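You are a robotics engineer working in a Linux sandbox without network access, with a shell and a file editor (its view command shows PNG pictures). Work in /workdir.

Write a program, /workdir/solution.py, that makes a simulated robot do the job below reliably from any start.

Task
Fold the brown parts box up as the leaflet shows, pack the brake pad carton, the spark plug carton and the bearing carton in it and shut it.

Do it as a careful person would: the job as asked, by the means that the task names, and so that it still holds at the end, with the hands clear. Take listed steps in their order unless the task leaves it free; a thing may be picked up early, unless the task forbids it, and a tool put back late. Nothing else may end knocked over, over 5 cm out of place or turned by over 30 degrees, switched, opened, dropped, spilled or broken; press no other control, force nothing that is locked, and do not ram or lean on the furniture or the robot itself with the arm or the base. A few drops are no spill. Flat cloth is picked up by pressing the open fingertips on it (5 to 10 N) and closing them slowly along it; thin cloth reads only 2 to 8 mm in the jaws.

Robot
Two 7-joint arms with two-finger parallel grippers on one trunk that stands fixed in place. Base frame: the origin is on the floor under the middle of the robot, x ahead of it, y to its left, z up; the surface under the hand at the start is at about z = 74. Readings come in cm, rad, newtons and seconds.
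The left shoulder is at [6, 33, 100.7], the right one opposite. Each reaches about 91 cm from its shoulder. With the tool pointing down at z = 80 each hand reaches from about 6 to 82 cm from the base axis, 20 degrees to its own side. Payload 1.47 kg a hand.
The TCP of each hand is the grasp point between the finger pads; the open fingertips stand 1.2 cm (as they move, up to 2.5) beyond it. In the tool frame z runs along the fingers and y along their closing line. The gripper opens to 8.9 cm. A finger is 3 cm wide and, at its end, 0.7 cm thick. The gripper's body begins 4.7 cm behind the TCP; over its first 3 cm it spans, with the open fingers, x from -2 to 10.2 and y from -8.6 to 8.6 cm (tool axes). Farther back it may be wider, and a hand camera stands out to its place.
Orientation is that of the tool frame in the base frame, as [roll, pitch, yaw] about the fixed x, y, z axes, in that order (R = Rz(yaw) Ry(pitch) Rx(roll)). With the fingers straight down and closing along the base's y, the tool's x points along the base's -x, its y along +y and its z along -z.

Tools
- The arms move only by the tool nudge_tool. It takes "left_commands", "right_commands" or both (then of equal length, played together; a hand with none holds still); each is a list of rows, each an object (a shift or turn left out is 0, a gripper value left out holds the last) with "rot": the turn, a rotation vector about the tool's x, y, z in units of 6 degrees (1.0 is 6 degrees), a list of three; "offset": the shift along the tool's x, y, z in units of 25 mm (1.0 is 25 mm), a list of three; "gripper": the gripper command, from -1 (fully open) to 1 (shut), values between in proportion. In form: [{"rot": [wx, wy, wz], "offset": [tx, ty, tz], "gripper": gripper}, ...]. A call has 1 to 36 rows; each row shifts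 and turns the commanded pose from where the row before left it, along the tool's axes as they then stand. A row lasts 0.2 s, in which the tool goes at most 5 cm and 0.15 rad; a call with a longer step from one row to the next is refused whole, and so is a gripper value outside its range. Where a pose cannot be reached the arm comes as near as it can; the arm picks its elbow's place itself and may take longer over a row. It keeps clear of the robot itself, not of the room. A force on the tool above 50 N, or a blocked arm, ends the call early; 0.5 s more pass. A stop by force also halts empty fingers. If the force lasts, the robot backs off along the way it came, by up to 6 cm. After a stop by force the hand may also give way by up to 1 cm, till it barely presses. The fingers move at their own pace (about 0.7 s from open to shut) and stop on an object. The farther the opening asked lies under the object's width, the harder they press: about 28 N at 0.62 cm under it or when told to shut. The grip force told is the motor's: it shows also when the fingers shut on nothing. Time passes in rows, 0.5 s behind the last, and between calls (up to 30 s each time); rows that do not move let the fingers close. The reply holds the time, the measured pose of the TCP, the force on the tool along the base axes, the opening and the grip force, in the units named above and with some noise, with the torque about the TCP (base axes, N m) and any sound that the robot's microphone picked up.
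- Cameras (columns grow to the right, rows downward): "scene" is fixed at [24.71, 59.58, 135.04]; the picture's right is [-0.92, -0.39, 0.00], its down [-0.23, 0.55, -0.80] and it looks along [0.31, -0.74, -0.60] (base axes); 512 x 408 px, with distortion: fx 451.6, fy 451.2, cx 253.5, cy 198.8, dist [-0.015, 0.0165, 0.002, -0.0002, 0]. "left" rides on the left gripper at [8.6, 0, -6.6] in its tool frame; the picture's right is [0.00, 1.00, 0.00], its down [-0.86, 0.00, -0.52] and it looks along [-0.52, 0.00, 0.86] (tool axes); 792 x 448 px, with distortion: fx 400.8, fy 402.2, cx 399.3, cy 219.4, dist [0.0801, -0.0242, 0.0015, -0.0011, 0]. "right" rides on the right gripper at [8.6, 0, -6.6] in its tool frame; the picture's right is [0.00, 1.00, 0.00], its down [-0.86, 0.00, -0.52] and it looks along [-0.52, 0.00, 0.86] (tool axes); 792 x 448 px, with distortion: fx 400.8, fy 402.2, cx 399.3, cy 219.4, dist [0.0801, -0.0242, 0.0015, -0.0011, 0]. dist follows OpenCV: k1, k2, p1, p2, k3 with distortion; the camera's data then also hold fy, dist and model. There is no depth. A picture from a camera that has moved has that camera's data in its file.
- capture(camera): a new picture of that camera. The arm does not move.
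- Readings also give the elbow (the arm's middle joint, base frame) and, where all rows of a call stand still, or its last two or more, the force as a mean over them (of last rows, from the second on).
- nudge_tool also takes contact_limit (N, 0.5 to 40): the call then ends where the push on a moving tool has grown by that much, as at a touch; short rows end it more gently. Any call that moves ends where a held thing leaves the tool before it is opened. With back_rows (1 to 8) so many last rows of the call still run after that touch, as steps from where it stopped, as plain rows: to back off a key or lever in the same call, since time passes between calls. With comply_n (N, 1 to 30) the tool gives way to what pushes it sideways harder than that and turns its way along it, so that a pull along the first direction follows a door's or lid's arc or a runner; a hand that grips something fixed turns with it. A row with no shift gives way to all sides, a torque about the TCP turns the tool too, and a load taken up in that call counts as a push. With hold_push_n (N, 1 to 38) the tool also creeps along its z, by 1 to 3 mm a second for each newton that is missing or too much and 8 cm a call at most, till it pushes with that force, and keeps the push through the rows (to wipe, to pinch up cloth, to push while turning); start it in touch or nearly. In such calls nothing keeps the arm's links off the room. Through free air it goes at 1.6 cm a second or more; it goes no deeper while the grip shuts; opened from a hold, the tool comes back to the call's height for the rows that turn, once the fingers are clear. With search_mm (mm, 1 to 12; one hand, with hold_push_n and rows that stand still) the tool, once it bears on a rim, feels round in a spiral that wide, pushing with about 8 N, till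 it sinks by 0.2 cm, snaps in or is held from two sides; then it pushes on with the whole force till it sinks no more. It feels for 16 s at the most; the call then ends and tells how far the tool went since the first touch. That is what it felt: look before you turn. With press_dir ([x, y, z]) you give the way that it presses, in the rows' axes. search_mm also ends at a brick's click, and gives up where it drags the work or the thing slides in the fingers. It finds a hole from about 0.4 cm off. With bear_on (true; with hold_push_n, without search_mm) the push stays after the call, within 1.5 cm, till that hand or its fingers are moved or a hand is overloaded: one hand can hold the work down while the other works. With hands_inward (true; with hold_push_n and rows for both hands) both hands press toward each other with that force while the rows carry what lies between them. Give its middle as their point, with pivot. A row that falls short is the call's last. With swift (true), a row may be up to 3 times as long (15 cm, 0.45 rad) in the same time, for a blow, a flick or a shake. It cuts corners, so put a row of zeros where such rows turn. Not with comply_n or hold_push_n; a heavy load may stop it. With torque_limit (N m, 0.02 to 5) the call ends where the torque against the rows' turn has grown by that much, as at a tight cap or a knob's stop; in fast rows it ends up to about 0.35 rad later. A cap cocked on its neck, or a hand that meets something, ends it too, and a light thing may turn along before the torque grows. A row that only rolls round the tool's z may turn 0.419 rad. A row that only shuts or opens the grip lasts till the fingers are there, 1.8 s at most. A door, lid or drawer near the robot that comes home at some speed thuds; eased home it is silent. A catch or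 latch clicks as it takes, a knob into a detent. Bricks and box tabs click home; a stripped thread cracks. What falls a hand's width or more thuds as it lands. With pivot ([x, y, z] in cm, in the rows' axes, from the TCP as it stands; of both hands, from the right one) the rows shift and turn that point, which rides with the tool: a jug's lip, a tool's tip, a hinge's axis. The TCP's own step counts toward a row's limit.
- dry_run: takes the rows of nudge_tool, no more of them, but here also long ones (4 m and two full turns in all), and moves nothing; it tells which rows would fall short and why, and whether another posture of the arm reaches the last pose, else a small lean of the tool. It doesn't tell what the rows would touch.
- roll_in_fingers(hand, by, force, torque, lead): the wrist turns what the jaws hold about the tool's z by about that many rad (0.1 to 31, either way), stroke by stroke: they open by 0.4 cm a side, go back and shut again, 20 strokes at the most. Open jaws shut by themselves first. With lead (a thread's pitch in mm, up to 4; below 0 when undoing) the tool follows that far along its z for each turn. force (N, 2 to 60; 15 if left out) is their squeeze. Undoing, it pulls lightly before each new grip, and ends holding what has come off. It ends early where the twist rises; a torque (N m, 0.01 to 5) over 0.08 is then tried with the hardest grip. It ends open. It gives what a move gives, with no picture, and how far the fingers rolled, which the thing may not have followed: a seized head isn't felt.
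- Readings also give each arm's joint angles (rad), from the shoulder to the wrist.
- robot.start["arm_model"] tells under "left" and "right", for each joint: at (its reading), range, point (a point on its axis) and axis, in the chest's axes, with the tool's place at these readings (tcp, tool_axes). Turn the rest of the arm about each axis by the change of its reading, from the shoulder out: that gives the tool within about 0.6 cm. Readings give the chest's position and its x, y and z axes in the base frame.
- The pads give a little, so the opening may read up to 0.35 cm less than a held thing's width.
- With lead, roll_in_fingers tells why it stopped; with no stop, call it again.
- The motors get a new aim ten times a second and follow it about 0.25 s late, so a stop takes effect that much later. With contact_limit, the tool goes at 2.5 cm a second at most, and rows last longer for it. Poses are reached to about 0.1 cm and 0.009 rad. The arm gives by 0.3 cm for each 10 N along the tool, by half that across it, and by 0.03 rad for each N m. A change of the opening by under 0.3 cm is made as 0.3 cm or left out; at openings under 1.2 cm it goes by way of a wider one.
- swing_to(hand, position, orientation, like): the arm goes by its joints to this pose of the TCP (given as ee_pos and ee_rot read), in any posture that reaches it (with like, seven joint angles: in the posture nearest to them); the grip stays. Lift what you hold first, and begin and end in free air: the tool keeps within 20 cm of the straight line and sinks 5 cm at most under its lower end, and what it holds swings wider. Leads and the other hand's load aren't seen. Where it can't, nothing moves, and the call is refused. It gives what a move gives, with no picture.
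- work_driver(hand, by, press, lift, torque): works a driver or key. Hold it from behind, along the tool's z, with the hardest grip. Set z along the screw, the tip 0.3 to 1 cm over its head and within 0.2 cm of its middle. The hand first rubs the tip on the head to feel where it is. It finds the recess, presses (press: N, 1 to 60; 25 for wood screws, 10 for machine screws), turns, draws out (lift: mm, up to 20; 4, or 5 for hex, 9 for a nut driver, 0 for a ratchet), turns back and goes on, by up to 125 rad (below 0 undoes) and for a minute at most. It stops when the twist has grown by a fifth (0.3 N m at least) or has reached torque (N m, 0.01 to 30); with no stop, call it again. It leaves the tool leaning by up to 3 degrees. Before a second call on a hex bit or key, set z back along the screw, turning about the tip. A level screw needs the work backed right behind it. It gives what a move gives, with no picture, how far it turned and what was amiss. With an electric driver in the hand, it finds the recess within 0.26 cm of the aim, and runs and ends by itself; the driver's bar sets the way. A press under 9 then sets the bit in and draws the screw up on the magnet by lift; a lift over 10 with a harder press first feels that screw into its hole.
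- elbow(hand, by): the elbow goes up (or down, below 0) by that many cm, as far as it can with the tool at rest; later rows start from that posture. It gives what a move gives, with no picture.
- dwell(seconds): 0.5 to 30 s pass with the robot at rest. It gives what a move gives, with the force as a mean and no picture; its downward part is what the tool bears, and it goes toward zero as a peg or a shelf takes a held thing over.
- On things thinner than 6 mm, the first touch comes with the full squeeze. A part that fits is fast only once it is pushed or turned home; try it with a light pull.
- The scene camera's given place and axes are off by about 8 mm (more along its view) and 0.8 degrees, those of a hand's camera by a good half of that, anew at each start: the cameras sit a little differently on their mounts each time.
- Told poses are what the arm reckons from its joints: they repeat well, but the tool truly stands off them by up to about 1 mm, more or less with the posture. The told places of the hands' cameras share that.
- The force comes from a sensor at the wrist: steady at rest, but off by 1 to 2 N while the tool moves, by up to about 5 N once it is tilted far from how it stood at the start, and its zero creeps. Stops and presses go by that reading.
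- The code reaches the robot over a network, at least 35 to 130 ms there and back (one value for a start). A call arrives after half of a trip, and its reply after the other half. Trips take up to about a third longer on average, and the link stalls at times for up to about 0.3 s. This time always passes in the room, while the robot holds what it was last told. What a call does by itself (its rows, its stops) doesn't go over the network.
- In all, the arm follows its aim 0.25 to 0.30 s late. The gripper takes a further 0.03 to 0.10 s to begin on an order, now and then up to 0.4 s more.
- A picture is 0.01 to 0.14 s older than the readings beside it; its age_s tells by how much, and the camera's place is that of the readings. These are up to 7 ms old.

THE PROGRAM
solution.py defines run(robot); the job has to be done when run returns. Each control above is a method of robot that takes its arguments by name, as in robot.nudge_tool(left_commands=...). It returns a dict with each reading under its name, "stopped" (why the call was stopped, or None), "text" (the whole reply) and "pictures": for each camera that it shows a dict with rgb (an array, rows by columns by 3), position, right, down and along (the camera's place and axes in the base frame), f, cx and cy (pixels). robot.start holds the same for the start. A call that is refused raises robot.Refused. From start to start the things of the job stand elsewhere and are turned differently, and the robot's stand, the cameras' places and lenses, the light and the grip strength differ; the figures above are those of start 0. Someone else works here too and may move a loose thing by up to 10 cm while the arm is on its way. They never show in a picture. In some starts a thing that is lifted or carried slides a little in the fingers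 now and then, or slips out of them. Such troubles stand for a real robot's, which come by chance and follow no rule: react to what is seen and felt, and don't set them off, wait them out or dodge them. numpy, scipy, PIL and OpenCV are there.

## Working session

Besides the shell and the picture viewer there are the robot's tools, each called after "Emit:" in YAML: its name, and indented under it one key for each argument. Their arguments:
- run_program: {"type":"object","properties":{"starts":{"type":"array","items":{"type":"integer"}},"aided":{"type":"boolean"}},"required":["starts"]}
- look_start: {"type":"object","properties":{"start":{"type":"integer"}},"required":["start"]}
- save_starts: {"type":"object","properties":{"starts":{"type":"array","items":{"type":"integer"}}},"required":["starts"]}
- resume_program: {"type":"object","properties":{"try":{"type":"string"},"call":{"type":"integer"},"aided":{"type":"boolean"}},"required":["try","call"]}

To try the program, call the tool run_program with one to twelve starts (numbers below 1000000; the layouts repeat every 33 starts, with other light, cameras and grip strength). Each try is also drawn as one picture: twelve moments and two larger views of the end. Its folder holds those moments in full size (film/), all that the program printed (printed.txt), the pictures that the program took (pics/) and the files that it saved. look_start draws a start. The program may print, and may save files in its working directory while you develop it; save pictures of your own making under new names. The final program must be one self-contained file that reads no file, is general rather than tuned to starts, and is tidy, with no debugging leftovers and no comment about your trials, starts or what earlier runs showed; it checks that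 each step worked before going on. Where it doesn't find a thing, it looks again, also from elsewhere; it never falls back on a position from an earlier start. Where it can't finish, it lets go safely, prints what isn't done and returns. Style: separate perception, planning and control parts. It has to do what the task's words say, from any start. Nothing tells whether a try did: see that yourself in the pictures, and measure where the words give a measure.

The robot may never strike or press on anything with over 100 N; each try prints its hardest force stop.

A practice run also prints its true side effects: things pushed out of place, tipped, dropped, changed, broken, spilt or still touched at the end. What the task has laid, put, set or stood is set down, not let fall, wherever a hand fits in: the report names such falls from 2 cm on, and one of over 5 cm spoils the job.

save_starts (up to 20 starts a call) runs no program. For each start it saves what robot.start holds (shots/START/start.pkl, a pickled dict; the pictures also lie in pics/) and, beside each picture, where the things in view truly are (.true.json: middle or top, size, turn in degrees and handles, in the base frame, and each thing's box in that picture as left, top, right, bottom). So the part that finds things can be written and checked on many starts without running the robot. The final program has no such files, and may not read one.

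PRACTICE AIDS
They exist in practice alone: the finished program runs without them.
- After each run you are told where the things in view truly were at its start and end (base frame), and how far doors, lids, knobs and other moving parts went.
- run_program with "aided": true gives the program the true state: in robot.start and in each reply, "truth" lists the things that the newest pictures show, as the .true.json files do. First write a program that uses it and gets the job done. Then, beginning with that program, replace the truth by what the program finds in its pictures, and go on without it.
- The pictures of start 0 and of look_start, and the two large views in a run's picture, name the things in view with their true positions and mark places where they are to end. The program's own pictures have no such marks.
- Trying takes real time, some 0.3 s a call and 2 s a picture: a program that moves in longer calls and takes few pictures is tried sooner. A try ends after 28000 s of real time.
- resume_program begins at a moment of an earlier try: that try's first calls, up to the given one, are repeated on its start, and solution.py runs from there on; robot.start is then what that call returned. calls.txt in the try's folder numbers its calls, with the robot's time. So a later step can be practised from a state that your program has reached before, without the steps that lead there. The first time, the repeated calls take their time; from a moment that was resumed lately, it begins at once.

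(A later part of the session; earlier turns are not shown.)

```bash
cd /workdir; sed -n 420,520p src/d_control.py; cat src/a_geometry.py
```

```text
        self.arms, self.box, self.hand = arms, box, hand

    def rear_finger(self, place, lean=0, opening=OPEN):
        return self.box.pad_at(place + 1.5 * self.hand * EY, attitude(90 * self.hand, -EX, lean), EX, opening)

    def both_fingers(self, front, rear):
        span = rear - front
        return self.rear_finger(rear, np.degrees(np.arctan2(span[2], span[0])), min(np.linalg.norm(span), OPEN))

    def on_lid(self, gap, radius=10.3):
        return self.CREASE + turn(EY, gap) @ vec(-radius, 0, CREASE_Z)

    def on_flap(self, gap, droop):
        return self.CREASE + turn(EY, gap) @ vec(-LID, 0, 0) + turn(EY, -droop) @ vec(-2.8, 0, CREASE_Z)

    def swing_over(self, far_end):
        """Hooks the far end of the lid: the back wall rises first, then the wings go in."""
        slope, distance = rise_of(far_end)
        x, _, z = far_end - self.CREASE
        open_by = np.degrees(np.arctan2(z, -x))

        def behind(a, gap=0.0):
            corner = BACK_CREASE + distance * vec(cos(a), 0, sin(a))
            return self.rear_finger(corner + vec(gap + 0.1, 0, -1.7), np.interp(a, (40, 70), (10, 0)))

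        rise = [behind(slope, 1.8)] + [behind(a) for a in sweep(slope, 90, 4)] if slope < 100 else []
        fall = [self.rear_finger(self.on_lid(gap, np.interp(gap, (25, 80), (10.3, 11.6))))
                for gap in sweep(min(85, open_by + 12), 22, 4)]
        first, *way = rise + fall
        self.arms.travel(self.hand, first, max(19, far_end[2] + 6.5))
        self.arms.move(self.hand, way, 1.0, rest=2)

    def back_up(self, hand):
        """Sets the other hand behind the box, which would else slide away from the flap's push."""
        def tips(x):
            return self.box.tips_at(vec(x, 0, 1.2), attitude(0, hand * EY, 25))

        self.arms.travel(hand, tips(9.8), 16)
        self.arms.move(hand, [tips(8.75)], 0.3, rest=2)

    def tuck(self):
        arms, hand = self.arms, self.hand
        lid = self.on_lid(19)
        arms.move(hand, [self.both_fingers(lid - 8.5 * EX, lid), self.both_fingers(self.on_flap(19, 30), lid)], 0.4, rest=3)
        arms.move(hand, [self.both_fingers(self.on_flap(19, droop), lid) for droop in sweep(36, 95, 5)], 0.3, rest=3)
        guide = self.on_flap(14.5, 95)
        way_in = [self.both_fingers(self.on_flap(gap, 95), self.on_lid(gap)) for gap in (17.5, 16, 14.5)]
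        way_in += [self.both_fingers(guide - (14.5 - gap) / 10 * EX, self.on_lid(gap)) for gap in sweep(13.5, 8, 1)]
        if arms.move(hand, way_in, 0.3, rest=2, contact_limit=12):
            raise Setback('the flap did not go in')
        clear = vec(-7.5, 0, 5.3)
        arms.move(hand, [self.both_fingers(clear, self.on_lid(gap)) for gap in sweep(8, -0.2, 1.5)], 0.4, rest=3)
        arms.shift(hand, 3 * EZ, 0.6)


# ---- Cartons ----

def draw_free(arms, hand, frame, azimuth, direction):
    """Draws a carton along with the fingertips on its top."""
    def tips(z):
        return frame.tips_at(0.2 * direction @ frame.axes + z * EZ, attitude(azimuth))

    arms.travel(hand, tips(6.5), 11)
    if arms.move(hand, [tips(1.5)], 0.5, contact_limit=3):
        touch = arms.aim[hand]
        arms.move(hand, [touch] * 10 + [touch._replace(position=touch.position + 3.5 * direction)], 0.25, hold_push_n=5)
        arms.aim[hand] = arms.pose(hand)
    arms.shift(hand, 7 * EZ)


def pick_up(arms, hand, carton, frame, floor, azimuth, opening):
    arms.travel(hand, carton_grip(frame, carton, floor + 2.2, azimuth, opening), 11)
    if arms.move(hand, [carton_grip(frame, carton, floor, azimuth)], 0.5, rest=2, contact_limit=6):
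        raise Setback('the fingers met something above the ' + carton.name)
    check_pinch(arms.grip(hand, carton.width - 0.8, rest=2), carton.width, 'the ' + carton.name)


def carry(arms, hand, carton, frame, azimuth, lift):
    goal = carton_grip(frame, carton, lift, azimuth)
    arms.travel(hand, goal, goal.position[2] - TABLE_Z, carrying=True)


def set_down(arms, hand, carton, frame, azimuth, floor):
    """Lowers the carton till it bears and lets it go; keeps it if it bears on something higher."""
    goal = carton_grip(frame, carton, floor - 0.15, azimuth)
    arms.move(hand, [carton_grip(frame, carton, floor + 0.8, azimuth)], 0.5, carrying=True, contact_limit=4)
    if arms.pose(hand).position[2] > goal.position[2] + 1.7:
        return False
    arms.move(hand, [goal], 0.25, rest=2, contact_limit=4)
    arms.grip(hand, carton.width + 0.7, rest=2)
    arms.shift(hand, 6 * EZ)
    return True
"""Folds the brown parts box from its flat blank, packs the three cartons in it and shuts it.

The file has five parts: geometry, perception, planning, control and the job itself.
Lengths are in cm, angles in degrees and forces in N.
"""
import re
from collections import namedtuple
from itertools import product

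import cv2
import numpy as np
from scipy.optimize import least_squares
from scipy.spatial import ConvexHull
from scipy.spatial.distance import cdist
from scipy.spatial.transform import Rotation

# ======================================================================================
# Geometry
# ======================================================================================

# A hand, and the side of the box that is nearest to it, goes by the sign of its y.
LEFT, RIGHT = 1, -1
HANDS = (LEFT, RIGHT)
NAME = {LEFT: 'left', RIGHT: 'right'}
FRONT, BACK = -1, 1
EX, EY, EZ = np.eye(3)
TABLE_Z = 74.0
OPEN = 8.89

Pose = namedtuple('Pose', 'position axes opening', defaults=(None,))


class Setback(Exception):
    """A step did not go as planned."""


def vec(*values):
    return np.array(values, float)


def unit(v):
    return np.asarray(v, float) / np.linalg.norm(v)


def cos(degrees):
    return np.cos(np.radians(degrees))


def sin(degrees):
    return np.sin(np.radians(degrees))


def wrap(angle, period=360):
    return (angle + period / 2) % period - period / 2


def sweep(start, end, step):
    """Evenly spaced values from start to end, both included, at most a step apart."""
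    return np.linspace(start, end, int(abs(end - start) / step) + 2)


def turn(axis, degrees):
    return cv2.Rodrigues(unit(axis) * np.radians(degrees))[0]


def attitude(azimuth, toward=EX, lean=0):
    """Axes of a tool that points down, its camera at the azimuth and its wrist leaning."""
    return turn(np.cross(EZ, toward), lean) @ turn(EZ, azimuth) @ np.diag([1.0, -1.0, -1.0])


def between_tips(opening=0.0):
    """The point between the fingertips in the tool frame; they swing forward as they shut."""
    return vec(0, 0, np.sqrt(5.5 ** 2 - (opening / 2 - 0.9) ** 2) - 3.004)


def pad_tip(axes, direction, opening):
    """The end of the pad, in the tool frame, of the finger that lies toward the direction."""
    return between_tips(opening) + np.sign(axes[:, 1] @ direction) * opening / 2 * EY


class Frame:
    """A frame on the table top."""

    def __init__(self, x, y, yaw):
        self.x, self.y, self.yaw = x, y, yaw
        self.origin = vec(x, y, TABLE_Z)
        self.axes = turn(EZ, yaw)

    def world(self, points):
        return self.origin + np.asarray(points, float) @ self.axes.T

    def local(self, points):
        return (np.asarray(points, float) - self.origin) @ self.axes

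    def near(self, other, distance, angle):
        return np.linalg.norm(self.origin - other.origin) < distance and abs(self.yaw - other.yaw) < angle

    def blend(self, other, share):
        return Frame(*(vec(self.x, self.y, self.yaw) * (1 - share)
                       + vec(other.x, other.y, other.yaw) * share))

    def pose(self, place, axes, opening, tool_point):
        """The pose that puts a point of the tool at a place, both given in this frame."""
        return Pose(self.world(place - axes @ tool_point), self.axes @ axes, opening)

    def tips_at(self, place, axes, opening=0.0):
        return self.pose(place, axes, opening, between_tips(opening))

    def pad_at(self, place, axes, direction, opening=OPEN):
        return self.pose(place, axes, opening, pad_tip(axes, direction, opening))


TABLE = Frame(0, 0, 0)

# The box has its frame in the middle of its floor: x from the front wall to the lid, y to
# the left. Its creases lie in the middle of the card.
CARD = 0.28
CREASE_Z = CARD / 2
FLOOR_X, FLOOR_Y = 7.15, 9.15
WALL, LID, LID_Y, TUCK = 4.35, 13.3, 8.7, 3.5
EAR_X = 6.83
BACK_CREASE = vec(FLOOR_X, 0, CREASE_Z)

Panel = namedtuple('Panel', 'parent hinge axis outline')


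def blank():
    """The panels as they lie flat, parents first. A positive angle folds a panel up."""
    def across(*half):
        return np.array(half + tuple((x, -y) for x, y in reversed(half)))

    panels = {
        'floor': Panel(None, (FLOOR_X, 0), EY, across((-7.15, 9.15), (7.15, 9.15))),
        'front wall': Panel('floor', (-FLOOR_X, 0), EY, across((-11.45, 9.3), (-7.15, 9.3))),
        'wall top': Panel('front wall', (-11.45, 0), EY, across((-12.12, 8.85), (-11.45, 8.85))),
        'inner wall': Panel('wall top', (-12.12, 0), EY, across(
            (-16.18, 3.3), (-16.5, 3.4), (-16.5, 6.7), (-16.18, 6.8), (-16.18, 8.65), (-12.12, 8.65))),
        'back wall': Panel(None, (FLOOR_X, 0), -EY, across((7.15, 9.15), (11.5, 9.15))),
        'lid': Panel('back wall', (11.5, 0), -EY, across((11.5, 8.7), (24.8, 8.7))),
        'flap': Panel('lid', (24.8, 0), -EY, across((24.8, 8.15), (28.3, 7.2))),
    }
    for hand in HANDS:
        side, mirror = NAME[hand] + ' side', vec(1, hand)
        panels[side] = Panel('floor', (0, FLOOR_Y * hand), hand * EX, mirror * [
            (-6.8, 9.15), (-6.8, 13.5), (6.85, 13.5), (6.85, 9.15)])
        panels[NAME[hand] + ' front ear'] = Panel(side, (-6.8, 0), EY, mirror * [
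            (-6.8, 9.42), (-12.3, 9.42), (-12.3, 12.3), (-10.3, 13.3), (-6.8, 13.3)])
        panels[NAME[hand] + ' back ear'] = Panel(side, (6.85, 0), -EY, mirror * [
            (6.85, 9.42), (11.85, 9.42), (11.85, 12.3), (9.9, 13.3), (6.85, 13.3)])
        panels[NAME[hand] + ' wing'] = Panel('lid', (0, LID_Y * hand), hand * EX, mirror * [
            (12.1, 8.7), (12.3, 9.55), (13.0, 10.4), (14.2, 11.3), (15.9, 12.2), (22.8, 12.2), (24.1, 8.7)])
    return panels


PANELS = blank()


def frame_of(state):
    return Frame(state['x'], state['y'], state['yaw'])


def placements(state):
    """The turn and the shift that bring each panel from the flat blank to its place.

    A state holds the box's x, y and yaw and the angle of each panel. The floor has an angle
    while the tray is reared up on its back crease."""
    frame = frame_of(state)
    placed = {None: (frame.axes, frame.origin)}
    for name, panel in PANELS.items():
        axes, origin = placed[panel.parent]
        hinge, fold = vec(*panel.hinge, CREASE_Z), turn(panel.axis, state[name])
        placed[name] = (axes @ fold, origin + axes @ (hinge - fold @ hinge))
    return tuple(np.array([placed[name][k] for name in PANELS]) for k in (0, 1))


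def panel_points(state, name):
    """A panel's outline in the box's frame."""
    axes, origin = (part[list(PANELS).index(name)] for part in placements(state))
    flat = np.array([(x, y, CREASE_Z) for x, y in PANELS[name].outline])
    return frame_of(state).local(origin + flat @ axes.T)


def carried_by(*groups):
    """The panels that move when the creases named in the groups turn."""
    moved = set().union(*groups)
    for name, panel in PANELS.items():
        if panel.parent in moved:
            moved.add(name)
    return moved


def radius(name, panels):
    """How far the panels reach from a crease when they lie flat."""
    crease = PANELS[name]
    return max(abs((PANELS[other].outline - crease.hinge) @ np.cross(crease.axis, EZ)[:2]).max() for other in panels)


# A carton's tint is the mix of log colours that exceeds 1 on it alone. Its place is in the
# box's frame, and its azimuth is that of the left hand that sets it down there.
Carton = namedtuple('Carton', 'name length width height tint place azimuth')
CARTONS = (
    Carton('brake pad carton', 8.5, 5.2, 2.6, vec(3.3, -5.0, 1.7), (0.2, -4.3), 0),
    Carton('spark plug carton', 8.8, 2.4, 2.4, vec(-1.0, 2.5, -1.5), (0.2, 1.4), 0),
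    Carton('bearing carton', 4.8, 4.8, 2.0, vec(-6.0, 0.0, 6.0), (0.2, 5.45), 90),
)


def carton_corners(carton):
    """The corners in the carton's own frame, the four lower ones first."""
    return np.array([(x * carton.length / 2, y * carton.width / 2, z * carton.height)
                     for z in (0, 1) for x, y in ((1, 1), (-1, 1), (-1, -1), (1, -1))])


def carton_rim(carton, frame):
    """Points all round the carton's top."""
    top = carton_corners(carton)[4:]
    return frame.world(np.linspace(top, np.roll(top, 1, axis=0), 10, endpoint=False).reshape(-1, 3))
```

```bash
cd /workdir; cat src/b_perception.py
```

```text
# ======================================================================================
# Perception
# ======================================================================================

# A state also holds how each hand camera sits off its told place: three shifts, three turns.
MOUNT = {hand: ['%s camera %d' % (NAME[hand], k) for k in range(6)] for hand in HANDS}
PALE = vec(0.8, -1.3, 1.0)      # mix of the log colours in which card is paler than wood


class View:
    """A picture from a hand camera, with the parts of it that the hands do not hide."""

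    def __init__(self, hand, picture, hand_poses):
        self.hand, self.picture = hand, picture
        self.colour = np.log(cv2.GaussianBlur(picture['rgb'].astype(np.float32), (0, 0), 0.7) + 8)
        self.clear = np.zeros(self.colour.shape[:2], np.uint8)
        self.clear[3:-3, 3:-3] = 1
        told = dict.fromkeys(MOUNT[hand], 0.0)
        for other, pose in hand_poses.items():
            for corners in hand_parts(pose.opening, with_body=other != hand):
                hull = cv2.convexHull(np.int32(self.project(pose.position + corners @ pose.axes.T, told)))
                cv2.fillConvexPoly(self.clear, hull, 0)

    def camera(self, state):
        mount = vec(*(state[key] for key in MOUNT[self.hand]))
        axes = np.column_stack([self.picture[key] for key in ('right', 'down', 'along')])
        return self.picture['position'] + axes @ mount[:3], axes @ cv2.Rodrigues(np.radians(mount[3:]))[0]

    def project(self, points, state):
        position, axes = self.camera(state)
        x, y, depth = np.moveaxis((points - position) @ axes, -1, 0)
        x, y = x / np.maximum(depth, 0.5), y / np.maximum(depth, 0.5)
        k1, k2, p1, p2, k3 = self.picture['dist']
        r2 = np.minimum(x * x + y * y, 1.6)
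        radial = 1 + r2 * (k1 + r2 * (k2 + r2 * k3))
        u = x * (radial + 2 * p1 * np.clip(y, -1, 1) + 2 * p2 * np.clip(x, -1.2, 1.2)) + p2 * r2
        v = y * (radial + 2 * p2 * np.clip(x, -1.2, 1.2) + 2 * p1 * np.clip(y, -1, 1)) + p1 * r2
        return np.stack([self.picture['f'] * u + self.picture['cx'], self.picture['fy'] * v + self.picture['cy']], -1)

    def read(self, image, pixels):
        """The image's values at the nearest pixels."""
        columns, rows = np.moveaxis(np.rint(pixels).astype(int), -1, 0)
        return image[rows.clip(0, image.shape[0] - 1), columns.clip(0, image.shape[1] - 1)]

    def shows(self, pixels):
        return self.read(self.clear, pixels) > 0


def hand_parts(opening, with_body):
    """Corners of the boxes that enclose the fingers and the body, in the tool frame."""
    tip = between_tips(opening)[2] + 0.3
    parts = [[(x, side * (opening / 2 + y), z) for x in (-1.8, 1.8)
              for y, z in ((-0.3, tip), (1.1, tip), (-0.8, -4.7), (4.2, -4.7))] for side in (-1, 1)]
    if with_body:
        parts.append([(x, y, z) for x in (-4, 5) for y in (-5, 5) for z in (-4.7, -30)])
    return np.array(parts, float)


# ---- The box's edges ----

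class Edges:
    """Short pieces of the panels' outlines, on the inner and on the outer face of the card."""

    def __init__(self):
        self.names = list(PANELS)
        self.hulls = [ConvexHull(panel.outline).equations for panel in PANELS.values()]
        pieces = [(index, [(*a, z), (*b, z)], outward, z > 0, self.crease_at(name, (a + b) / 2, outward))
                  for index, (name, panel) in enumerate(PANELS.items())
                  for a, b, outward in self.cut_up(panel.outline) for z in (CARD, 0)]
        self.panel, self.ends, self.outward, self.inner, self.crease = map(np.array, zip(*pieces))

    @staticmethod
    def cut_up(outline):
        sense = np.sign(cv2.contourArea(np.float32(outline), oriented=True))
        for a, b in zip(outline, np.roll(outline, -1, axis=0)):
            length = np.linalg.norm(b - a)
            if length > 0.8:
                stops = np.linspace(a + 0.15 * unit(b - a), b - 0.15 * unit(b - a), int(length / 2) + 2)
                yield from ((p, q, sense * np.cross(vec(*unit(b - a), 0), EZ)) for p, q in zip(stops, stops[1:]))

    def within(self, index, points):
        return (points @ self.hulls[index][:, :2].T + self.hulls[index][:, 2] < 0).all(-1)

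    def crease_at(self, name, point, outward):
        """The panel that turns about this piece of outline; -1 where the card is cut."""
        for index, (other, panel) in enumerate(PANELS.items()):
            if other != name and self.within(index, point + 0.05 * outward[:2]):
                if panel.parent == name or {name, other} == {'floor', 'back wall'}:
                    return index
                if PANELS[name].parent == other:
                    return self.names.index(name)
        return -1

    def place(self, state, pieces):
        axes, origins = (part[self.panel[pieces]] for part in placements(state))
        return np.einsum('nij,nkj->nki', axes, self.ends[pieces]) + origins[:, None]

    def exposed(self, camera, state, panels):
        """The pieces of these panels that no card hides from the camera, their directions off
        their panels, and which of them bound an inner face that is turned up to the light."""
        axes, origins = placements(state)
        folded = vec(*(abs(state[name]) for name in self.names))[self.crease] > 30
        wanted = np.array([name in panels for name in self.names])[self.panel]
        pieces = np.flatnonzero(wanted & ((self.crease < 0) | folded))
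        ends = self.place(state, pieces)
        up = axes[self.panel[pieces], 2, 2] > 0.7
        hidden = up & ~self.inner[pieces] & (ends[:, 0, 2] < TABLE_Z + 0.5)
        for index in range(len(self.names)):
            points, eye = (ends - origins[index]) @ axes[index], (camera - origins[index]) @ axes[index]
            for z in (0.03, CARD - 0.03):
                share = (z - points[..., 2]) / (eye[2] - points[..., 2] + 1e-9)
                hits = (points + share[..., None] * (eye - points))[..., :2]
                hidden |= ((share > 0) & (share < 1) & self.within(index, hits)).any(1)
        pieces = pieces[~hidden]
        outward = np.einsum('nij,nj->ni', axes[self.panel[pieces]], self.outward[pieces])
        return pieces, outward, up[~hidden] & self.inner[pieces] & (self.crease[pieces] < 0)


EDGES = Edges()


class Probe:
    """The steps in colour that a view shows across the expected edges, within some pixels."""

    def __init__(self, view, state, panels, reach):
        pieces, outward, lit = EDGES.exposed(view.camera(state)[0], state, panels)
        places = EDGES.place(state, pieces)
        ends = view.project(places, state)
        along = ends[:, 1] - ends[:, 0]
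        length = np.linalg.norm(along, axis=1)
        normals = along[:, ::-1] * (1, -1) / np.maximum(length, 1)[:, None]
        off = view.project(places[:, 0] + 0.3 * outward, state) - ends[:, 0]
        normals[(off * normals).sum(1) < 0] *= -1
        shown = view.shows(ends).all(1) & (length > 6)
        self.view, self.pieces, self.normals, self.middles = view, pieces[shown], normals[shown], ends[shown].mean(1)
        self.lengths = length[shown]
        self.shift, self.strength = self.steps(ends[shown], lit[shown], np.arange(-reach - 2, reach + 3))

    def steps(self, ends, lit, shifts):
        line = ends[:, :1] + np.linspace(0, 1, 9)[:, None] * (ends[:, 1:] - ends[:, :1])
        grid = np.float32(line[:, :, None] + shifts[:, None] * self.normals[:, None, None])
        rows = grid.reshape(-1, len(shifts), 2)
        samples = cv2.remap(self.view.colour, rows, None, cv2.INTER_LINEAR) if len(rows) else np.zeros(0)
        profile = samples.reshape(-1, 9, len(shifts), 3).mean(1)
        step = (profile[:, :-2] - profile[:, 2:]) / 2
        size = np.sqrt((step ** 2).mean(2)) * (~lit[:, None] | (step @ PALE + step.mean(2) > 0))
        before, middle, after = size[:, :-2], size[:, 1:-1], size[:, 2:]
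        peak = (middle > before) & (middle >= after) & self.view.shows(grid[:, 4, 2:-2])
        fraction = (after - before) / np.maximum(2 * (2 * middle - before - after), 1e-6)
        return shifts[2:-2] + fraction * peak, peak * middle ** 2 / (middle ** 2 + 0.04 ** 2)

    def offsets(self, state):
        """How far the edges of another state lie off the probed ones, in pixels."""
        middles = self.view.project(EDGES.place(state, self.pieces), state).mean(1)
        return ((middles - self.middles) * self.normals).sum(1)

    def pull(self, offsets, blur):
        """The step that each edge is drawn to, and how much that counts."""
        weights = self.strength ** 2 * np.exp(-0.5 * ((self.shift - offsets[:, None]) / blur) ** 2)
        total = weights.sum(1) + 1e-9
        return (weights * self.shift).sum(1) / total, total / (total + 0.15)

    def seen(self, blur):
        """How clearly each edge shows where it is expected, from 0 to 1."""
        return (self.strength * np.exp(-0.5 * (self.shift / blur) ** 2)).max(1, initial=0)

    def shares(self, blur):
        """Edges that fall on one line of the picture, as of a panel seen edge on, count as one."""
        apart = self.middles[None] - self.middles[:, None]
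        across = np.einsum('ijk,ik->ij', apart, self.normals)
        along = np.sqrt(np.maximum((apart ** 2).sum(2) - across ** 2, 0))
        overlap = np.maximum(1 - along / self.lengths, 0) * (self.normals @ self.normals.T) ** 8
        return 1 / (overlap * np.exp(-0.5 * (across / (blur + 1.5)) ** 2)).sum(1)


def support(views, state, panels=PANELS, blur=2):
    """The share of the expected edges that are seen, of those along or those across the
    picture, whichever is less. Few edges count for little."""
    probes = [Probe(view, state, panels, 2 * blur + 2) for view in views]
    weights = np.concatenate([probe.normals ** 2 * probe.shares(blur)[:, None] for probe in probes])
    return (np.concatenate([probe.seen(blur) for probe in probes]) @ weights / (weights.sum(0) + 3)).min()


def evidence(views, state, panels, blur=3):
    """The edges that are seen count for the state, those that are missing against it."""
    probes = [Probe(view, state, panels, 2 * blur + 2) for view in views]
    return sum((probe.seen(blur) - 0.37) @ probe.shares(blur) for probe in probes)


def align(views, state, spread, panels=PANELS, blurs=(6, 3.5, 2, 1.2)):
    """Adjusts the entries of the state that have a spread till its edges lie on those seen."""
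    keys, scale = list(spread), vec(*spread.values())
    state, moved = dict(state), np.zeros(len(keys))
    for blur in blurs:
        probes = [Probe(view, state, panels, int(2.5 * blur) + 3) for view in views]
        slopes = np.column_stack([np.concatenate([probe.offsets({**state, key: state[key] + 0.01}) for probe in probes])
                                  for key in keys]) / 0.01 * scale
        bounds = np.cumsum([len(probe.pieces) for probe in probes])[:-1]
        change = np.zeros(len(keys))
        for _ in range(8):
            pulls = [probe.pull(offsets, blur) for probe, offsets in zip(probes, np.split(slopes @ change, bounds))]
            target, weight = (np.concatenate(part) for part in zip(*pulls))
            weighted = slopes.T * weight / (2 * blur) ** 2
            change = np.linalg.solve(weighted @ slopes + np.eye(len(keys)), weighted @ target - moved)
        moved += change
        state.update({key: state[key] + step for key, step in zip(keys, change * scale)})
    return state


# ---- Finding and following the box ----

PLACE = {'x': 1.0, 'y': 1.0, 'yaw': 3.0}
PLAIN, DOUBTFUL = 0.50, 0.40      # support above which a fit is sure, and below which it is refused


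def search_box(views, state, panels, reach, swing, count=6):
    """The likeliest places of the box within a reach and a swing of the state's."""
    shifts, turns = np.arange(-reach, reach + 0.1, 0.8), np.arange(-swing, swing + 0.1, 2.5)
    grid = np.stack(np.meshgrid(shifts, shifts, [0], indexing='ij'), -1).reshape(-1, 1, 3)
    score = np.zeros((len(turns), len(grid)))
    centre = frame_of(state).origin
    for view in views:
        pale, bright = (cv2.GaussianBlur(view.colour @ mix, (0, 0), 3) for mix in (PALE, np.ones(3) / 3))
        pieces, outward, lit = EDGES.exposed(view.camera(state)[0], state, panels)
        middles = EDGES.place(state, pieces).mean(1) - centre
        for k, angle in enumerate(turns):
            inside, outside = (view.project(centre + grid + (middles + side * outward) @ turn(EZ, angle).T, state)
                               for side in (-0.8, 0.8))
            paler, brighter = (view.read(image, inside) - view.read(image, outside) for image in (pale, bright))
            step = np.where(lit, paler.clip(-0.15, 0.15), 0.3 * abs(brighter).clip(0, 0.6) - 0.06)
            score[k] += (step * (view.shows(inside) & view.shows(outside))).sum(1)
    found = []
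    for _ in range(count):
        k, place = np.unravel_index(score.argmax(), score.shape)
        x, y, _ = centre + grid[place, 0]
        found.append({**state, 'x': x, 'y': y, 'yaw': state['yaw'] + turns[k]})
        score[np.ix_(abs(turns - turns[k]) < 6, np.linalg.norm(grid - grid[place], axis=2)[:, 0] < 2)] = -np.inf
    return found


def calibrate(views, state):
    """Fits the flat blank and the cameras' mounts together, from views that differ in azimuth."""
    spread = {**PLACE, **dict.fromkeys(MOUNT[LEFT] + MOUNT[RIGHT], 0.45)}
    return align(views, state, spread, blurs=(8, 6, 4, 3, 2, 1.2, 1.2))


def find_blank(views):
    state = {'x': 53.0, 'y': 0.0, 'yaw': 0.0, **dict.fromkeys([*PANELS, *MOUNT[LEFT], *MOUNT[RIGHT]], 0.0)}
    fits = [calibrate(views, guess) for guess in search_box(views, state, PANELS, 24, 60, count=4)]
    return max(fits, key=lambda fit: support(views, fit))


def angles_between(ranges):
    """Guesses that cover the ranges of some creases, the panels' far ends a little apart."""
    panels = carried_by(ranges)
    sweeps = (sweep(low, high, np.degrees(0.55 / radius(name, panels))) for name, (low, high) in ranges.items())
    return [dict(zip(ranges, angles)) for angles in product(*sweeps)]


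def best_guess(views, state, guesses, panels, spread):
    """Refines the guesses that the edges of the panels speak most for, and takes the best."""
    tried = sorted(({**state, **guess} for guess in guesses), key=lambda guess: -evidence(views, guess, panels))
    fits = [align(views, guess, spread, panels, (3.5, 2, 1.2)) for guess in tried[:5]]
    return max(fits, key=lambda fit: evidence(views, fit, panels))


def track_box(views, state, loose=()):
    """Follows the box from its last state; None if the views do not bear the result out.

    Each entry of loose lists guesses for creases that may have moved together."""
    groups = [set().union(*guesses) for guesses in loose]
    firm = set(PANELS) - carried_by(*groups)
    fit = align(views, state, PLACE, firm)
    if firm and support(views, fit, firm) < PLAIN:
        others = [align(views, guess, PLACE, firm) for guess in search_box(views, state, firm, 16, 40)]
        fit = max([fit] + others, key=lambda other: support(views, other, firm))
    for k, (group, guesses) in enumerate(zip(groups, loose)):
        panels = carried_by(group) - carried_by(*groups[k + 1:])
        fit = best_guess(views, fit, guesses, panels, {**dict.fromkeys(group, 4.0), **({} if firm else PLACE)})
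    fit = align(views, fit, PLACE, blurs=(2, 1.2))
    return fit if support(views, fit) > DOUBTFUL else None


def find_table_edge(views, state):
    """The x at which the grey floor gives way to the wood; None if no such step shows."""
    xs, ys = np.arange(18, 58, 0.2), np.arange(-40, 40, 1.0)
    grid = np.stack(np.meshgrid(xs, ys, [TABLE_Z], indexing='ij'), -1)[:, :, 0]
    total, count = np.zeros(len(xs) - 4), np.zeros(len(xs) - 4)
    for view in views:
        pixels = view.project(grid, state)
        brown = view.read(cv2.GaussianBlur(view.colour @ vec(1, 0, -1), (0, 0), 2), pixels)
        shown = view.shows(pixels[4:]) & view.shows(pixels[:-4])
        total += ((brown[4:] - brown[:-4]).clip(-0.4, 0.4) * shown).sum(1)
        count += shown.sum(1)
    step = total / (count + 10)
    return xs[2:-2][step > 0.85 * step.max()].mean() if step.max() > 0.12 else None


# ---- Cartons ----

Sighting = namedtuple('Sighting', 'frame misfit')
FLAT_ON_ITS_FACE = 0.12      # the misfit of a carton that is seen whole and lies as expected
BEARINGS = np.array([(cos(a), sin(a)) for a in range(0, 360, 15)])


def outlines(view, carton):
    """The convex outlines of the patches that have the carton's colour, the largest first."""
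    patches = cv2.morphologyEx(np.uint8(view.colour @ carton.tint > 1), cv2.MORPH_OPEN, np.ones((3, 3)))
    patches = cv2.morphologyEx(patches, cv2.MORPH_CLOSE, np.ones((11, 11)))
    hulls = [cv2.convexHull(c) for c in cv2.findContours(patches, cv2.RETR_EXTERNAL, cv2.CHAIN_APPROX_SIMPLE)[0]]
    return [hull[:, 0] for hull in sorted(hulls, key=cv2.contourArea, reverse=True)[:3] if cv2.contourArea(hull) > 250]


def extents(pixels):
    return (pixels @ BEARINGS.T).max(0)


def fit_carton(view, state, carton, outline, floor):
    """Places the carton so that the outline lies within its own and covers its top; its
    sides may be hidden or in the dark."""
    camera, axes = view.camera(state)
    ray = axes @ vec(*(outline.mean(0) - (view.picture['cx'], view.picture['cy'])), view.picture['f'])
    middle = camera + ray * (TABLE_Z + floor + carton.height - camera[2]) / min(ray[2], -1)
    pixel = (middle - camera) @ axes[:, 2] / view.picture['f']
    seen = extents(outline)

    def misfits(place):
        corners = view.project(Frame(*place).world(carton_corners(carton) + floor * EZ), state)
        whole, top = extents(corners) - seen, extents(corners[4:]) - seen
        return pixel * np.concatenate([np.minimum(whole, 0.15 * whole), np.maximum(top, 0)])

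    best = min((least_squares(misfits, (*middle[:2], yaw), x_scale=(1, 1, 15)) for yaw in (0, 45, 90, 135)),
               key=lambda fit: fit.cost)
    return Sighting(Frame(*best.x), np.sqrt(2 * best.cost / len(BEARINGS)))


def sight_carton(views, state, carton, table_edge, floor=0.0):
    """The best sighting of the carton on the table, or None."""
    sightings = [fit_carton(view, state, carton, outline, floor) for view in views for outline in outlines(view, carton)]
    return min((s for s in sightings if table_edge < s.frame.x < table_edge + 50 and abs(s.frame.y) < 60 and s.misfit < 2),
               key=lambda s: s.misfit, default=None)


def near_end(outline):
    """How far an outline reaches up the picture, where a held carton's near end lies."""
    return extents(outline)[BEARINGS[:, 1] < -0.4]


def held_end(view, carton):
    found = outlines(view, carton)
    return near_end(found[0] if found else np.zeros((1, 2)))


def expected_end(view, state, carton, frame, floor):
    return near_end(view.project(frame.world(carton_corners(carton) + floor * EZ), state))
```

```bash
cd /workdir; cat src/c_planning.py; cat dev/build.sh dev/res.sh dev/moved.py; ls runs | tail -20
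```

```text
# ======================================================================================
# Planning
# ======================================================================================

REACH = 69.5
WRIST = 27.0
STIFF_ALONG, STIFF_ACROSS = 28.0, 14.0


def shoulder(hand):
    return vec(6, 33 * hand, 100.7)


def stretch(hand, pose):
    """How far the wrist is from the shoulder in this pose."""
    return np.linalg.norm(pose.position - WRIST * pose.axes[:, 2] - shoulder(hand))


def subdivide(start, path, step, turn_step=0.14):
    """Cuts a path into pieces that fit one row each."""
    pieces = []
    for end in path:
        shift = end.position - start.position
        rotation = Rotation.from_matrix(start.axes.T @ end.axes).as_rotvec()
        count = int(max(np.linalg.norm(shift) / step, np.linalg.norm(rotation) / turn_step) - 1e-6) + 1
        for share in np.arange(1, count + 1) / count:
            axes = start.axes @ Rotation.from_rotvec(rotation * share).as_matrix()
            pieces.append(Pose(start.position + shift * share, axes, end.opening))
        start = end
    return pieces


def azimuth_and_tilt(hand, axes, roll=0.0):
    """Splits the tool's axes; of the azimuths a turn apart, it tells the one that the wrist
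    reaches from the given roll of its last joint."""
    normal = np.cross(EZ, -axes[:, 2])
    size = np.linalg.norm(normal)
    tilt = normal / max(size, 1e-9) * np.arctan2(size, -axes[2, 2])
    x, y, _ = Rotation.from_rotvec(-tilt).apply(axes[:, 0])
    middle = (roll - 35) * hand
    return middle + wrap(np.degrees(np.arctan2(y, x)) - middle), tilt


def route(hand, start, roll, goal, height):
    """A way up to the height above the table, across and down to the goal."""
    azimuth0, tilt0 = azimuth_and_tilt(hand, start.axes, roll)
    azimuth1, tilt1 = azimuth_and_tilt(hand, goal.axes)
    first, last = (np.maximum(p.position, (-np.inf, -np.inf, TABLE_Z + height)) for p in (start, goal))
    swing = np.radians(abs(azimuth1 - azimuth0)) + np.linalg.norm(tilt1 - tilt0)
    count = int(max(np.linalg.norm(last - first) / 4.0, swing / 0.135)) + 1
    way = [Pose(first, start.axes)] if first[2] > start.position[2] else []
    for share in np.arange(1, count + 1) / count:
        axes = (Rotation.from_rotvec(tilt0 + (tilt1 - tilt0) * share).as_matrix()
                @ attitude(azimuth0 + (azimuth1 - azimuth0) * share))
        way.append(Pose(first + (last - first) * share, axes, goal.opening))
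    return way + ([goal] if last[2] > goal.position[2] else [])


def survey_poses(hand):
    """Poses from which a hand's camera sees its half of the table and the table's edge."""
    return [TABLE.pose(vec(x, y * hand, z), attitude(azimuth * hand, -EX, lean), OPEN, np.zeros(3))
            for x, y, z, azimuth, lean in ((47, 20, 30, 0, 20), (52, 30, 32, 25, 15), (42, 22, 34, -25, 25))]


def lookouts(box, hand):
    """Where a free hand waits: beside the box and above it, with all of it in view."""
    return [box.pose(vec(x, y * hand, z), attitude(90 * hand), OPEN, np.zeros(3))
            for x, y, z in ((4, 14, 22), (-1, 17, 27), (8, 13, 28))]


def close_look(frame, azimuth):
    """The pose from which a carton is seen in the middle of the picture."""
    return TABLE.pose(vec(frame.x, frame.y, 14), attitude(azimuth), OPEN, -EX)


def workplace(table_edge):
    """The box is folded square to the robot, its front wall hanging over the table's edge;
    the farther the table is, the more of it does."""
    return Frame(table_edge + np.interp(table_edge, (24.5, 30, 44.5, 50), (14.5, 10.5, 7.3, 4.5)), 0, 0)


def first_side(box):
    """The side wall that is the easier to reach where the blank lies."""
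    def effort(hand):
        return stretch(hand, box.pad_at(vec(0, 13 * hand, 2), attitude(0, hand * EY, 35), hand * EY))
    return min(HANDS, key=effort)


def tray_grip(box, hand, tilt, opening=None):
    """The grip on a side wall when the tray is rolled up about its back crease."""
    roll = turn(EY, tilt)
    place = BACK_CREASE + roll @ (vec(1.5, FLOOR_Y * hand, 3.25) - BACK_CREASE)
    return box.pose(place, roll @ attitude(0, -EX, 50), opening, np.zeros(3))


def farthest_roll(box, hand):
    return max(a for a in range(0, 91, 2) if a == 0 or stretch(hand, tray_grip(box, hand, a)) < REACH + 0.5)


def rise_of(point):
    """The angle and the distance at which a point of the box stands from the back crease."""
    x, _, z = point - BACK_CREASE
    return np.degrees(np.arctan2(z, x)), np.hypot(x, z)


def in_the_way(points, box, work, hand, margin=0.0):
    """Whether any point lies where a side is raised, the blank is dragged or the box is folded."""
    def within(frame, front, back, half_width, middle=0.0):
        x, y, _ = frame.local(points).T
        return ((x > front - margin) & (x < back + margin) & (abs(y - middle) < half_width + margin)).any()

    return (within(box, -13, 13, 5, 13.5 * hand) or within(work, -18, 30, 18.5)
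            or any(within(box.blend(work, share), -17, 29, 14) for share in (0.25, 0.5, 0.75)))


def parking_place(carton, frame, others, table_edge, box, work, hand):
    """The nearest place that is out of the way and leaves room for fingers round the carton."""
    def free(place):
        rim = carton_rim(carton, place)
        return not in_the_way(rim, box, work, hand, 1.5) and cdist(rim[:, :2], others[:, :2]).min() > 4

    places = [Frame(table_edge + x, y * np.sign(frame.y), frame.yaw) for x in range(8, 28) for y in range(20, 42)]
    places.sort(key=lambda place: np.linalg.norm(place.origin - frame.origin))
    return next(filter(free, places), None)


GRIP_DEPTH = 1.3


def carton_grip(frame, carton, lift, azimuth, opening=None):
    place = vec(0, 0, carton.height - GRIP_DEPTH + lift)
    return frame.pose(place, attitude(azimuth), opening, between_tips(carton.width))


def crowding(pose, obstacles):
    """How deep the points reach into the room that the fingers and the gripper's body need."""
    x, y, z = ((obstacles - pose.position) @ pose.axes).T
    rise = between_tips(pose.opening)[2] + 0.2 - z
    fingers = (abs(x) < 1.7) * (rise > 0) * np.maximum(pose.opening / 2 + 0.9 + 0.3 * rise - abs(y), 0)
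    body = (z < -4.5) & (x > -2.2) & (x < 10.4) & (abs(y) < 8.8)
    return (fingers + body).sum()


def choose_grip(hand, carton, frame, floor, obstacles):
    """The azimuth on the carton and the opening with which the hand comes down most freely."""
    azimuths = [a for a in range(0, 360, 90 if carton.length == carton.width else 180)
                if abs(wrap((frame.yaw + a) * hand - 15)) <= 120]
    azimuths.sort(key=lambda a: abs(wrap((frame.yaw + a) * hand - carton.azimuth)))
    return min(((a, carton.width + room) for room in (2.4, 1.5, 0.8) for a in azimuths),
               key=lambda grip: crowding(carton_grip(frame, carton, floor, *grip), obstacles))


def way_out(frame, obstacles, table_edge):
    """The direction that leads away from what stands nearest to a carton and from the table's edge."""
    edge = [(table_edge, frame.y + y, TABLE_Z) for y in range(-8, 9)]
    away = (frame.origin - np.vstack([obstacles[obstacles[:, 2] > TABLE_Z + 1], edge])) * (1, 1, 0)
    return unit((away / (np.linalg.norm(away, axis=1, keepdims=True) + 0.5) ** 4).sum(0))


def place_in_tray(box, carton):
    return Frame(*box.world(vec(*carton.place, 0))[:2], box.yaw)


def lies_in_place(box, carton, frame):
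    """Whether the carton leaves room for the others and for the lid's wings and flap."""
    corners = place_in_tray(box, carton).local(frame.world(carton_corners(carton)))
    return (abs(corners[:, :2]).max(0) < (5.3, carton.width / 2 + 0.6)).all()
#!/bin/sh
# build.sh [final|spy|<file with dev()>]
cd /workdir && cat src/a_geometry.py src/b_perception.py src/c_planning.py src/d_control.py src/e_job.py > solution.py
case "$1" in final) ;; spy|"") cat dev/spy2.py >> solution.py;; *) cat dev/spy2.py "$1" >> solution.py;; esac
python3 -c "import solution" && rm -f log.txt
#!/bin/sh
# res.sh <run> <call> <dev file>: builds a spy solution that restores the job's state of that run at that call
cd /workdir && python3 - "$1" "$2" > /tmp/res_head.py <<'PY'
import sys,json,re
run,call=sys.argv[1],int(sys.argv[2]); T=json.load(open('runs/%s/truth.json'%run)); L=open('runs/%s/log.txt'%run).read()
st=next((t['state'] for t in T if t['n']>call and t['state']),T[-1]['state'])
edge=float(re.search(r'FINAL ([\d.]+)',L).group(1)); first=1 if re.search(r'LOOK \d+ #\d+ (\w+) fold_sides',L).group(1)=='left' else -1
C={}
for m in re.finditer(r'SEE (\d+) #\d+ (\w[\w ]+ carton) \(array\(\[(.*?)\]',L):
    if int(m.group(1))<=call: C[m.group(2)]=[float(x) for x in m.group(3).split(',')]
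print('def restore(job):\n    job.state=%r\n    job.table_edge=%r; job.work=workplace(job.table_edge); job.first=%d\n    job.cartons={k:Frame(*v) for k,v in %r.items()}\n'%(st,edge,first,C))
PY
cat /tmp/res_head.py "$3" > /tmp/res_dev.py && dev/build.sh /tmp/res_dev.py
def dev(job,S):
    restore(job); arms=job.arms; arms.pressing={h for h in HANDS if arms.pose(h).position[2]<78}
    def displace(dx,dy,dyaw):
        def f():
            job.let_go(); job.look(-job.first); old=dict(job.state)
            job.go(-job.first,min((lookouts(fr,-job.first)[0] for fr in (job.box,Frame(job.box.x+dx,job.box.y+dy,dyaw))),key=lambda p:job.first*p.position[1]))
            drag(arms,job.box,job.first,Frame(job.box.x+dx,job.box.y+dy,dyaw)); job.state=old
            for h in HANDS: job.stand_by(h)
        return f
    real=Lid.tuck; n=[0]
    def tuck(self):
        n[0]+=1
        if n[0]>1: return real(self)
        lid=self.on_lid(19)
        self.arms.move(self.hand,[self.rear_finger(self.on_lid(g)) for g in (19,15,12,9)],0.4,rest=3)
        raise Setback('injected lid failure')
    Lid.tuck=tuck
    st=job.steps()
    return [('displace',displace(7,5,0)),st[4],('displace',displace(4,-5,8)),st[5]]+st[6:]
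040_start41
040_start43
041_start43
042_start34
043_start34
044_start41
044_start43
044_start46
044_start48
044_start49
044_start50
044_start51
044_start52
045_start41
046_start41
047_start41
048_start41
049_start41
050_start41
051_start49
```

```bash
cd /workdir; cat dev/spy2.py; cat dev/pk.sh dev/lg.sh; ls runs/051_start49 runs/051_start49/film; sed -n 325,375p runs/051_start49/calls.txt | cut -c1-200
```

```text
import json, sys, time, pickle, traceback
LOG=open('log.txt','w'); TRUTH=[]
np.set_printoptions(precision=2,suppress=True,linewidth=200)
def log(*a): LOG.write(' '.join(map(str,a))+'\n'); LOG.flush()
def short(n): return n.replace('right ','R').replace('left ','L')
def true_state(truth,prev):
    T={t['name'].replace('brown parts box','').strip().replace('lid wing','wing').replace('lid flap','flap'):t for t in truth}
    s=dict(prev)
    for n in PANELS:
        if n in T: s[n]=T[n]['now']
    if 'left side' in T or 'right side' in T or 'front wall' in T:
        z=[T[n]['pivot'][2] for n in('left side','right side','front wall') if n in T][0]
        if z>74.8: s['floor']=T['back wall']['now'] if 'back wall' in T else prev['floor']; s['back wall']=0.0
        else: s['floor']=0.0
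    obs=[(n,np.array(T[n]['pivot'])) for n in PANELS if n in T and 'ear' not in n and 'wing' not in n]
    def f(v):
        A,O=placements({**s,'x':v[0],'y':v[1],'yaw':v[2]}); r=[]
        for n,p in obs:
            k=list(PANELS).index(n); r+=list((A[k]@vec(*PANELS[n].hinge,CREASE_Z)+O[k]-p)[:2])
        return np.r_[r,1e-3*(v-v0)]
    b=T.get('',None); v0=vec(b['centre'][0],b['centre'][1],wrap(b['yaw']+90)) if b and b['tilt']<5 else vec(prev['x'],prev['y'],prev['yaw'])
    s['x'],s['y'],s['yaw']=least_squares(f,v0).x
    return s,T
class Spy:
    def __init__(s,robot): s.r=robot; s.start=robot.start; s.Refused=robot.Refused; s.n=0; s.job=None; s.last=robot.start; s.true={'x':50,'y':0,'yaw':0,**dict.fromkeys(PANELS,0.)}; s.T={}; s.things={}
    def stack(s):
        f=sys._getframe(2); names=[]
        while f:
            n=f.f_code.co_name
            if n not in('run','move','insist','go','view','dev','wrapped') and not n.startswith(('<','_')) and f.f_globals is globals(): names.append(n)
            f=f.f_back
        return names
    def nudge_tool(s,**kw):
        r=s.r.nudge_tool(**kw); s.n+=1; s.last=r
        h='left' if 'left_commands' in kw else 'right'
        extra=[l[:90] for l in r['text'].split('\n') if not l.startswith(('t:','left_','right_','chest','left joints','right joints','stops so far'))]
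        p=np.array(r[h+'_ee_pos']); b=s.job.box if s.job and s.job.state else TABLE
        log(' ',s.n,r['t'],h[0],'<'.join(s.stack()[:3]),b.local(p),'F',np.round(np.array(r[h+'_ft_force'])@b.axes,1),'op',r[h+'_opening'],r[h+'_grasp_force'],'q',np.degrees(r[h+'_joint angles']).round().astype(int),extra or '')
        return r
    def capture(s,camera):
        r=s.r.capture(camera=camera); s.n+=1
        if r.get('truth'): s.true,s.T=true_state(r['truth'],s.true); s.things.update(s.T)
        TRUTH.append(dict(n=s.n,camera=camera,truth=r.get('truth'),tag='<'.join(s.stack()),state=s.job and s.job.state and {k:float(v) for k,v in s.job.state.items()},pose={h:[s.last[h+'_ee_pos'],s.last[h+'_ee_rot'],s.last[h+'_opening']] for h in ('left','right')})); json.dump(TRUTH,open('truth.json','w'))
        return r
    def report(s,what,st,views,names=()):
        if st is None: return log('LOOK',s.n,what,'LOST',str({short(k):round(v) for k,v in s.true.items() if abs(v)>.6}).replace("'",''))
        ang={short(k):(round(st[k]),round(s.true[k])) for k in PANELS if (k in s.T or k=='floor') and (k in names or abs(st[k]-s.true[k])>12) or k in names}
        log('LOOK',s.n,'#%d'%(len(TRUTH)-1),what,vec(st['x'],st['y'],st['yaw']),'err',vec(*[st[k]-s.true[k] for k in PLACE]) if s.T else '','sup %.2f'%support(views,st),str(ang).replace("'",''))
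def instrument(S):
    G=globals(); tb,sc,cb,he,pr=track_box,sight_carton,calibrate,held_end,print
    def wrapped(views,state,loose=()):
        st=tb(views,state,loose); S.report(NAME[views[0].hand]+' '+S.stack()[-1],st,views,set().union(*[g[0] for g in loose])); return st
    G['track_box']=wrapped
    def wrapped(views,state,carton,edge,floor=0.):
        g=sc(views,state,carton,edge,floor); t=S.things.get(carton.name)
        log('SEE',S.n,'#%d'%(len(TRUTH)-1),carton.name,g and (vec(g.frame.x,g.frame.y,g.frame.yaw),'m%.2f'%g.misfit,t and vec(g.frame.x-t['centre'][0],g.frame.y-t['centre'][1],wrap(g.frame.yaw-t['yaw'],90))),t and t['tilt'] or ''); return g
    G['sight_carton']=wrapped
    def wrapped(views,state):
        st=cb(views,state); S.report('calibrate',st,views[-2:]); return st
    G['calibrate']=wrapped
    def wrapped(view,carton):
        e=he(view,carton); log('END',S.n,'#%d'%(len(TRUTH)-1),carton.name,e.round()); return e
    G['held_end']=wrapped
    def wrapped(*a):
        log('PRINT',*a); pr(*a)
    G['print']=wrapped
def run(robot):
    S=Spy(robot); instrument(S); S.job=job=Job(S); t0=time.time()
    try:
        for name,step in dev(job,S): log('==',name,'%.0f'%(time.time()-t0)); step()
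    except Setback as e:
        print('SETBACK',name,e); S.capture('left'); S.capture('right'); job.let_go()
    except Exception: print(traceback.format_exc())
    log('FINAL',job.table_edge,str({short(k):round(v,1) for k,v in S.true.items()}).replace("'",''))
def dev(job,S): return job.steps()
#!/bin/sh
# pk.sh <run>: the packing log from the first injected drop on, short
cat /workdir/runs/$1*/log.txt | grep -E "DROPPED|PRINT|SEE|draw_free|grip<pick_up|grip<set_down|LOST|FINAL|pick_up<take.*stopped" | sed -n '/DROPPED/,$p' | sed 's/  */ /g; s/ q \[[^]]*\]//; s/array//g; s/ carton//; s/stopped in row/STOP/' | cut -c1-${2:-110}
#!/bin/sh
# lg.sh run [grep pattern] [width]
d=$(ls -d /workdir/runs/${1:-}* | tail -1); grep -E "${2:-.}" $d/log.txt | sed 's/  */ /g; s/\[ /[/g; s/array//g; s/stopped in row //; s/the force on the tool changed by.*/touch/' | cut -c1-${3:-200}
runs/051_start49:
calls.txt
film
film.png
log.txt
pics
printed.txt
solution.py
truth.json

runs/051_start49/film:
00_0s.png
01_41s.png
02_81s.png
03_117s.png
04_172s.png
05_220s.png
06_309s.png
07_388s.png
08_540s.png
09_673s.png
10_893s.png
11_965s.png
325 763.2 s nudge_tool
326 763.3 s capture
327 767.1 s nudge_tool
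328 767.2 s capture
329 769.9 s nudge_tool
330 777.7 s nudge_tool
331 781.1 s nudge_tool
332 781.1 s capture
333 786.1 s nudge_tool
334 787.9 s nudge_tool
335 790.7 s nudge_tool
336 792.1 s nudge_tool
337 795.9 s nudge_tool
338 797.1 s nudge_tool
339 799.9 s nudge_tool
340 802.1 s nudge_tool
341 806.3 s nudge_tool
342 806.3 s capture
343 813.5 s nudge_tool
344 813.6 s capture
345 827.2 s nudge_tool
346 827.3 s capture
347 847.8 s nudge_tool
348 847.9 s capture
349 850.4 s nudge_tool
350 855.5 s nudge_tool
351 855.6 s capture
352 858.7 s nudge_tool
353 858.8 s capture
354 865.6 s nudge_tool
355 867.4 s nudge_tool
356 872.4 s nudge_tool
357 873.2 s nudge_tool
358 879.4 s nudge_tool
359 882.1 s nudge_tool
360 883.5 s nudge_tool
361 887.3 s nudge_tool
362 888.7 s nudge_tool
363 891.3 s nudge_tool
364 893.5 s nudge_tool
365 897.7 s nudge_tool
366 897.7 s capture
367 912.0 s nudge_tool
368 912.0 s capture
369 936.0 s nudge_tool
370 936.0 s capture
371 965.1 s capture
372 965.1 s capture
```

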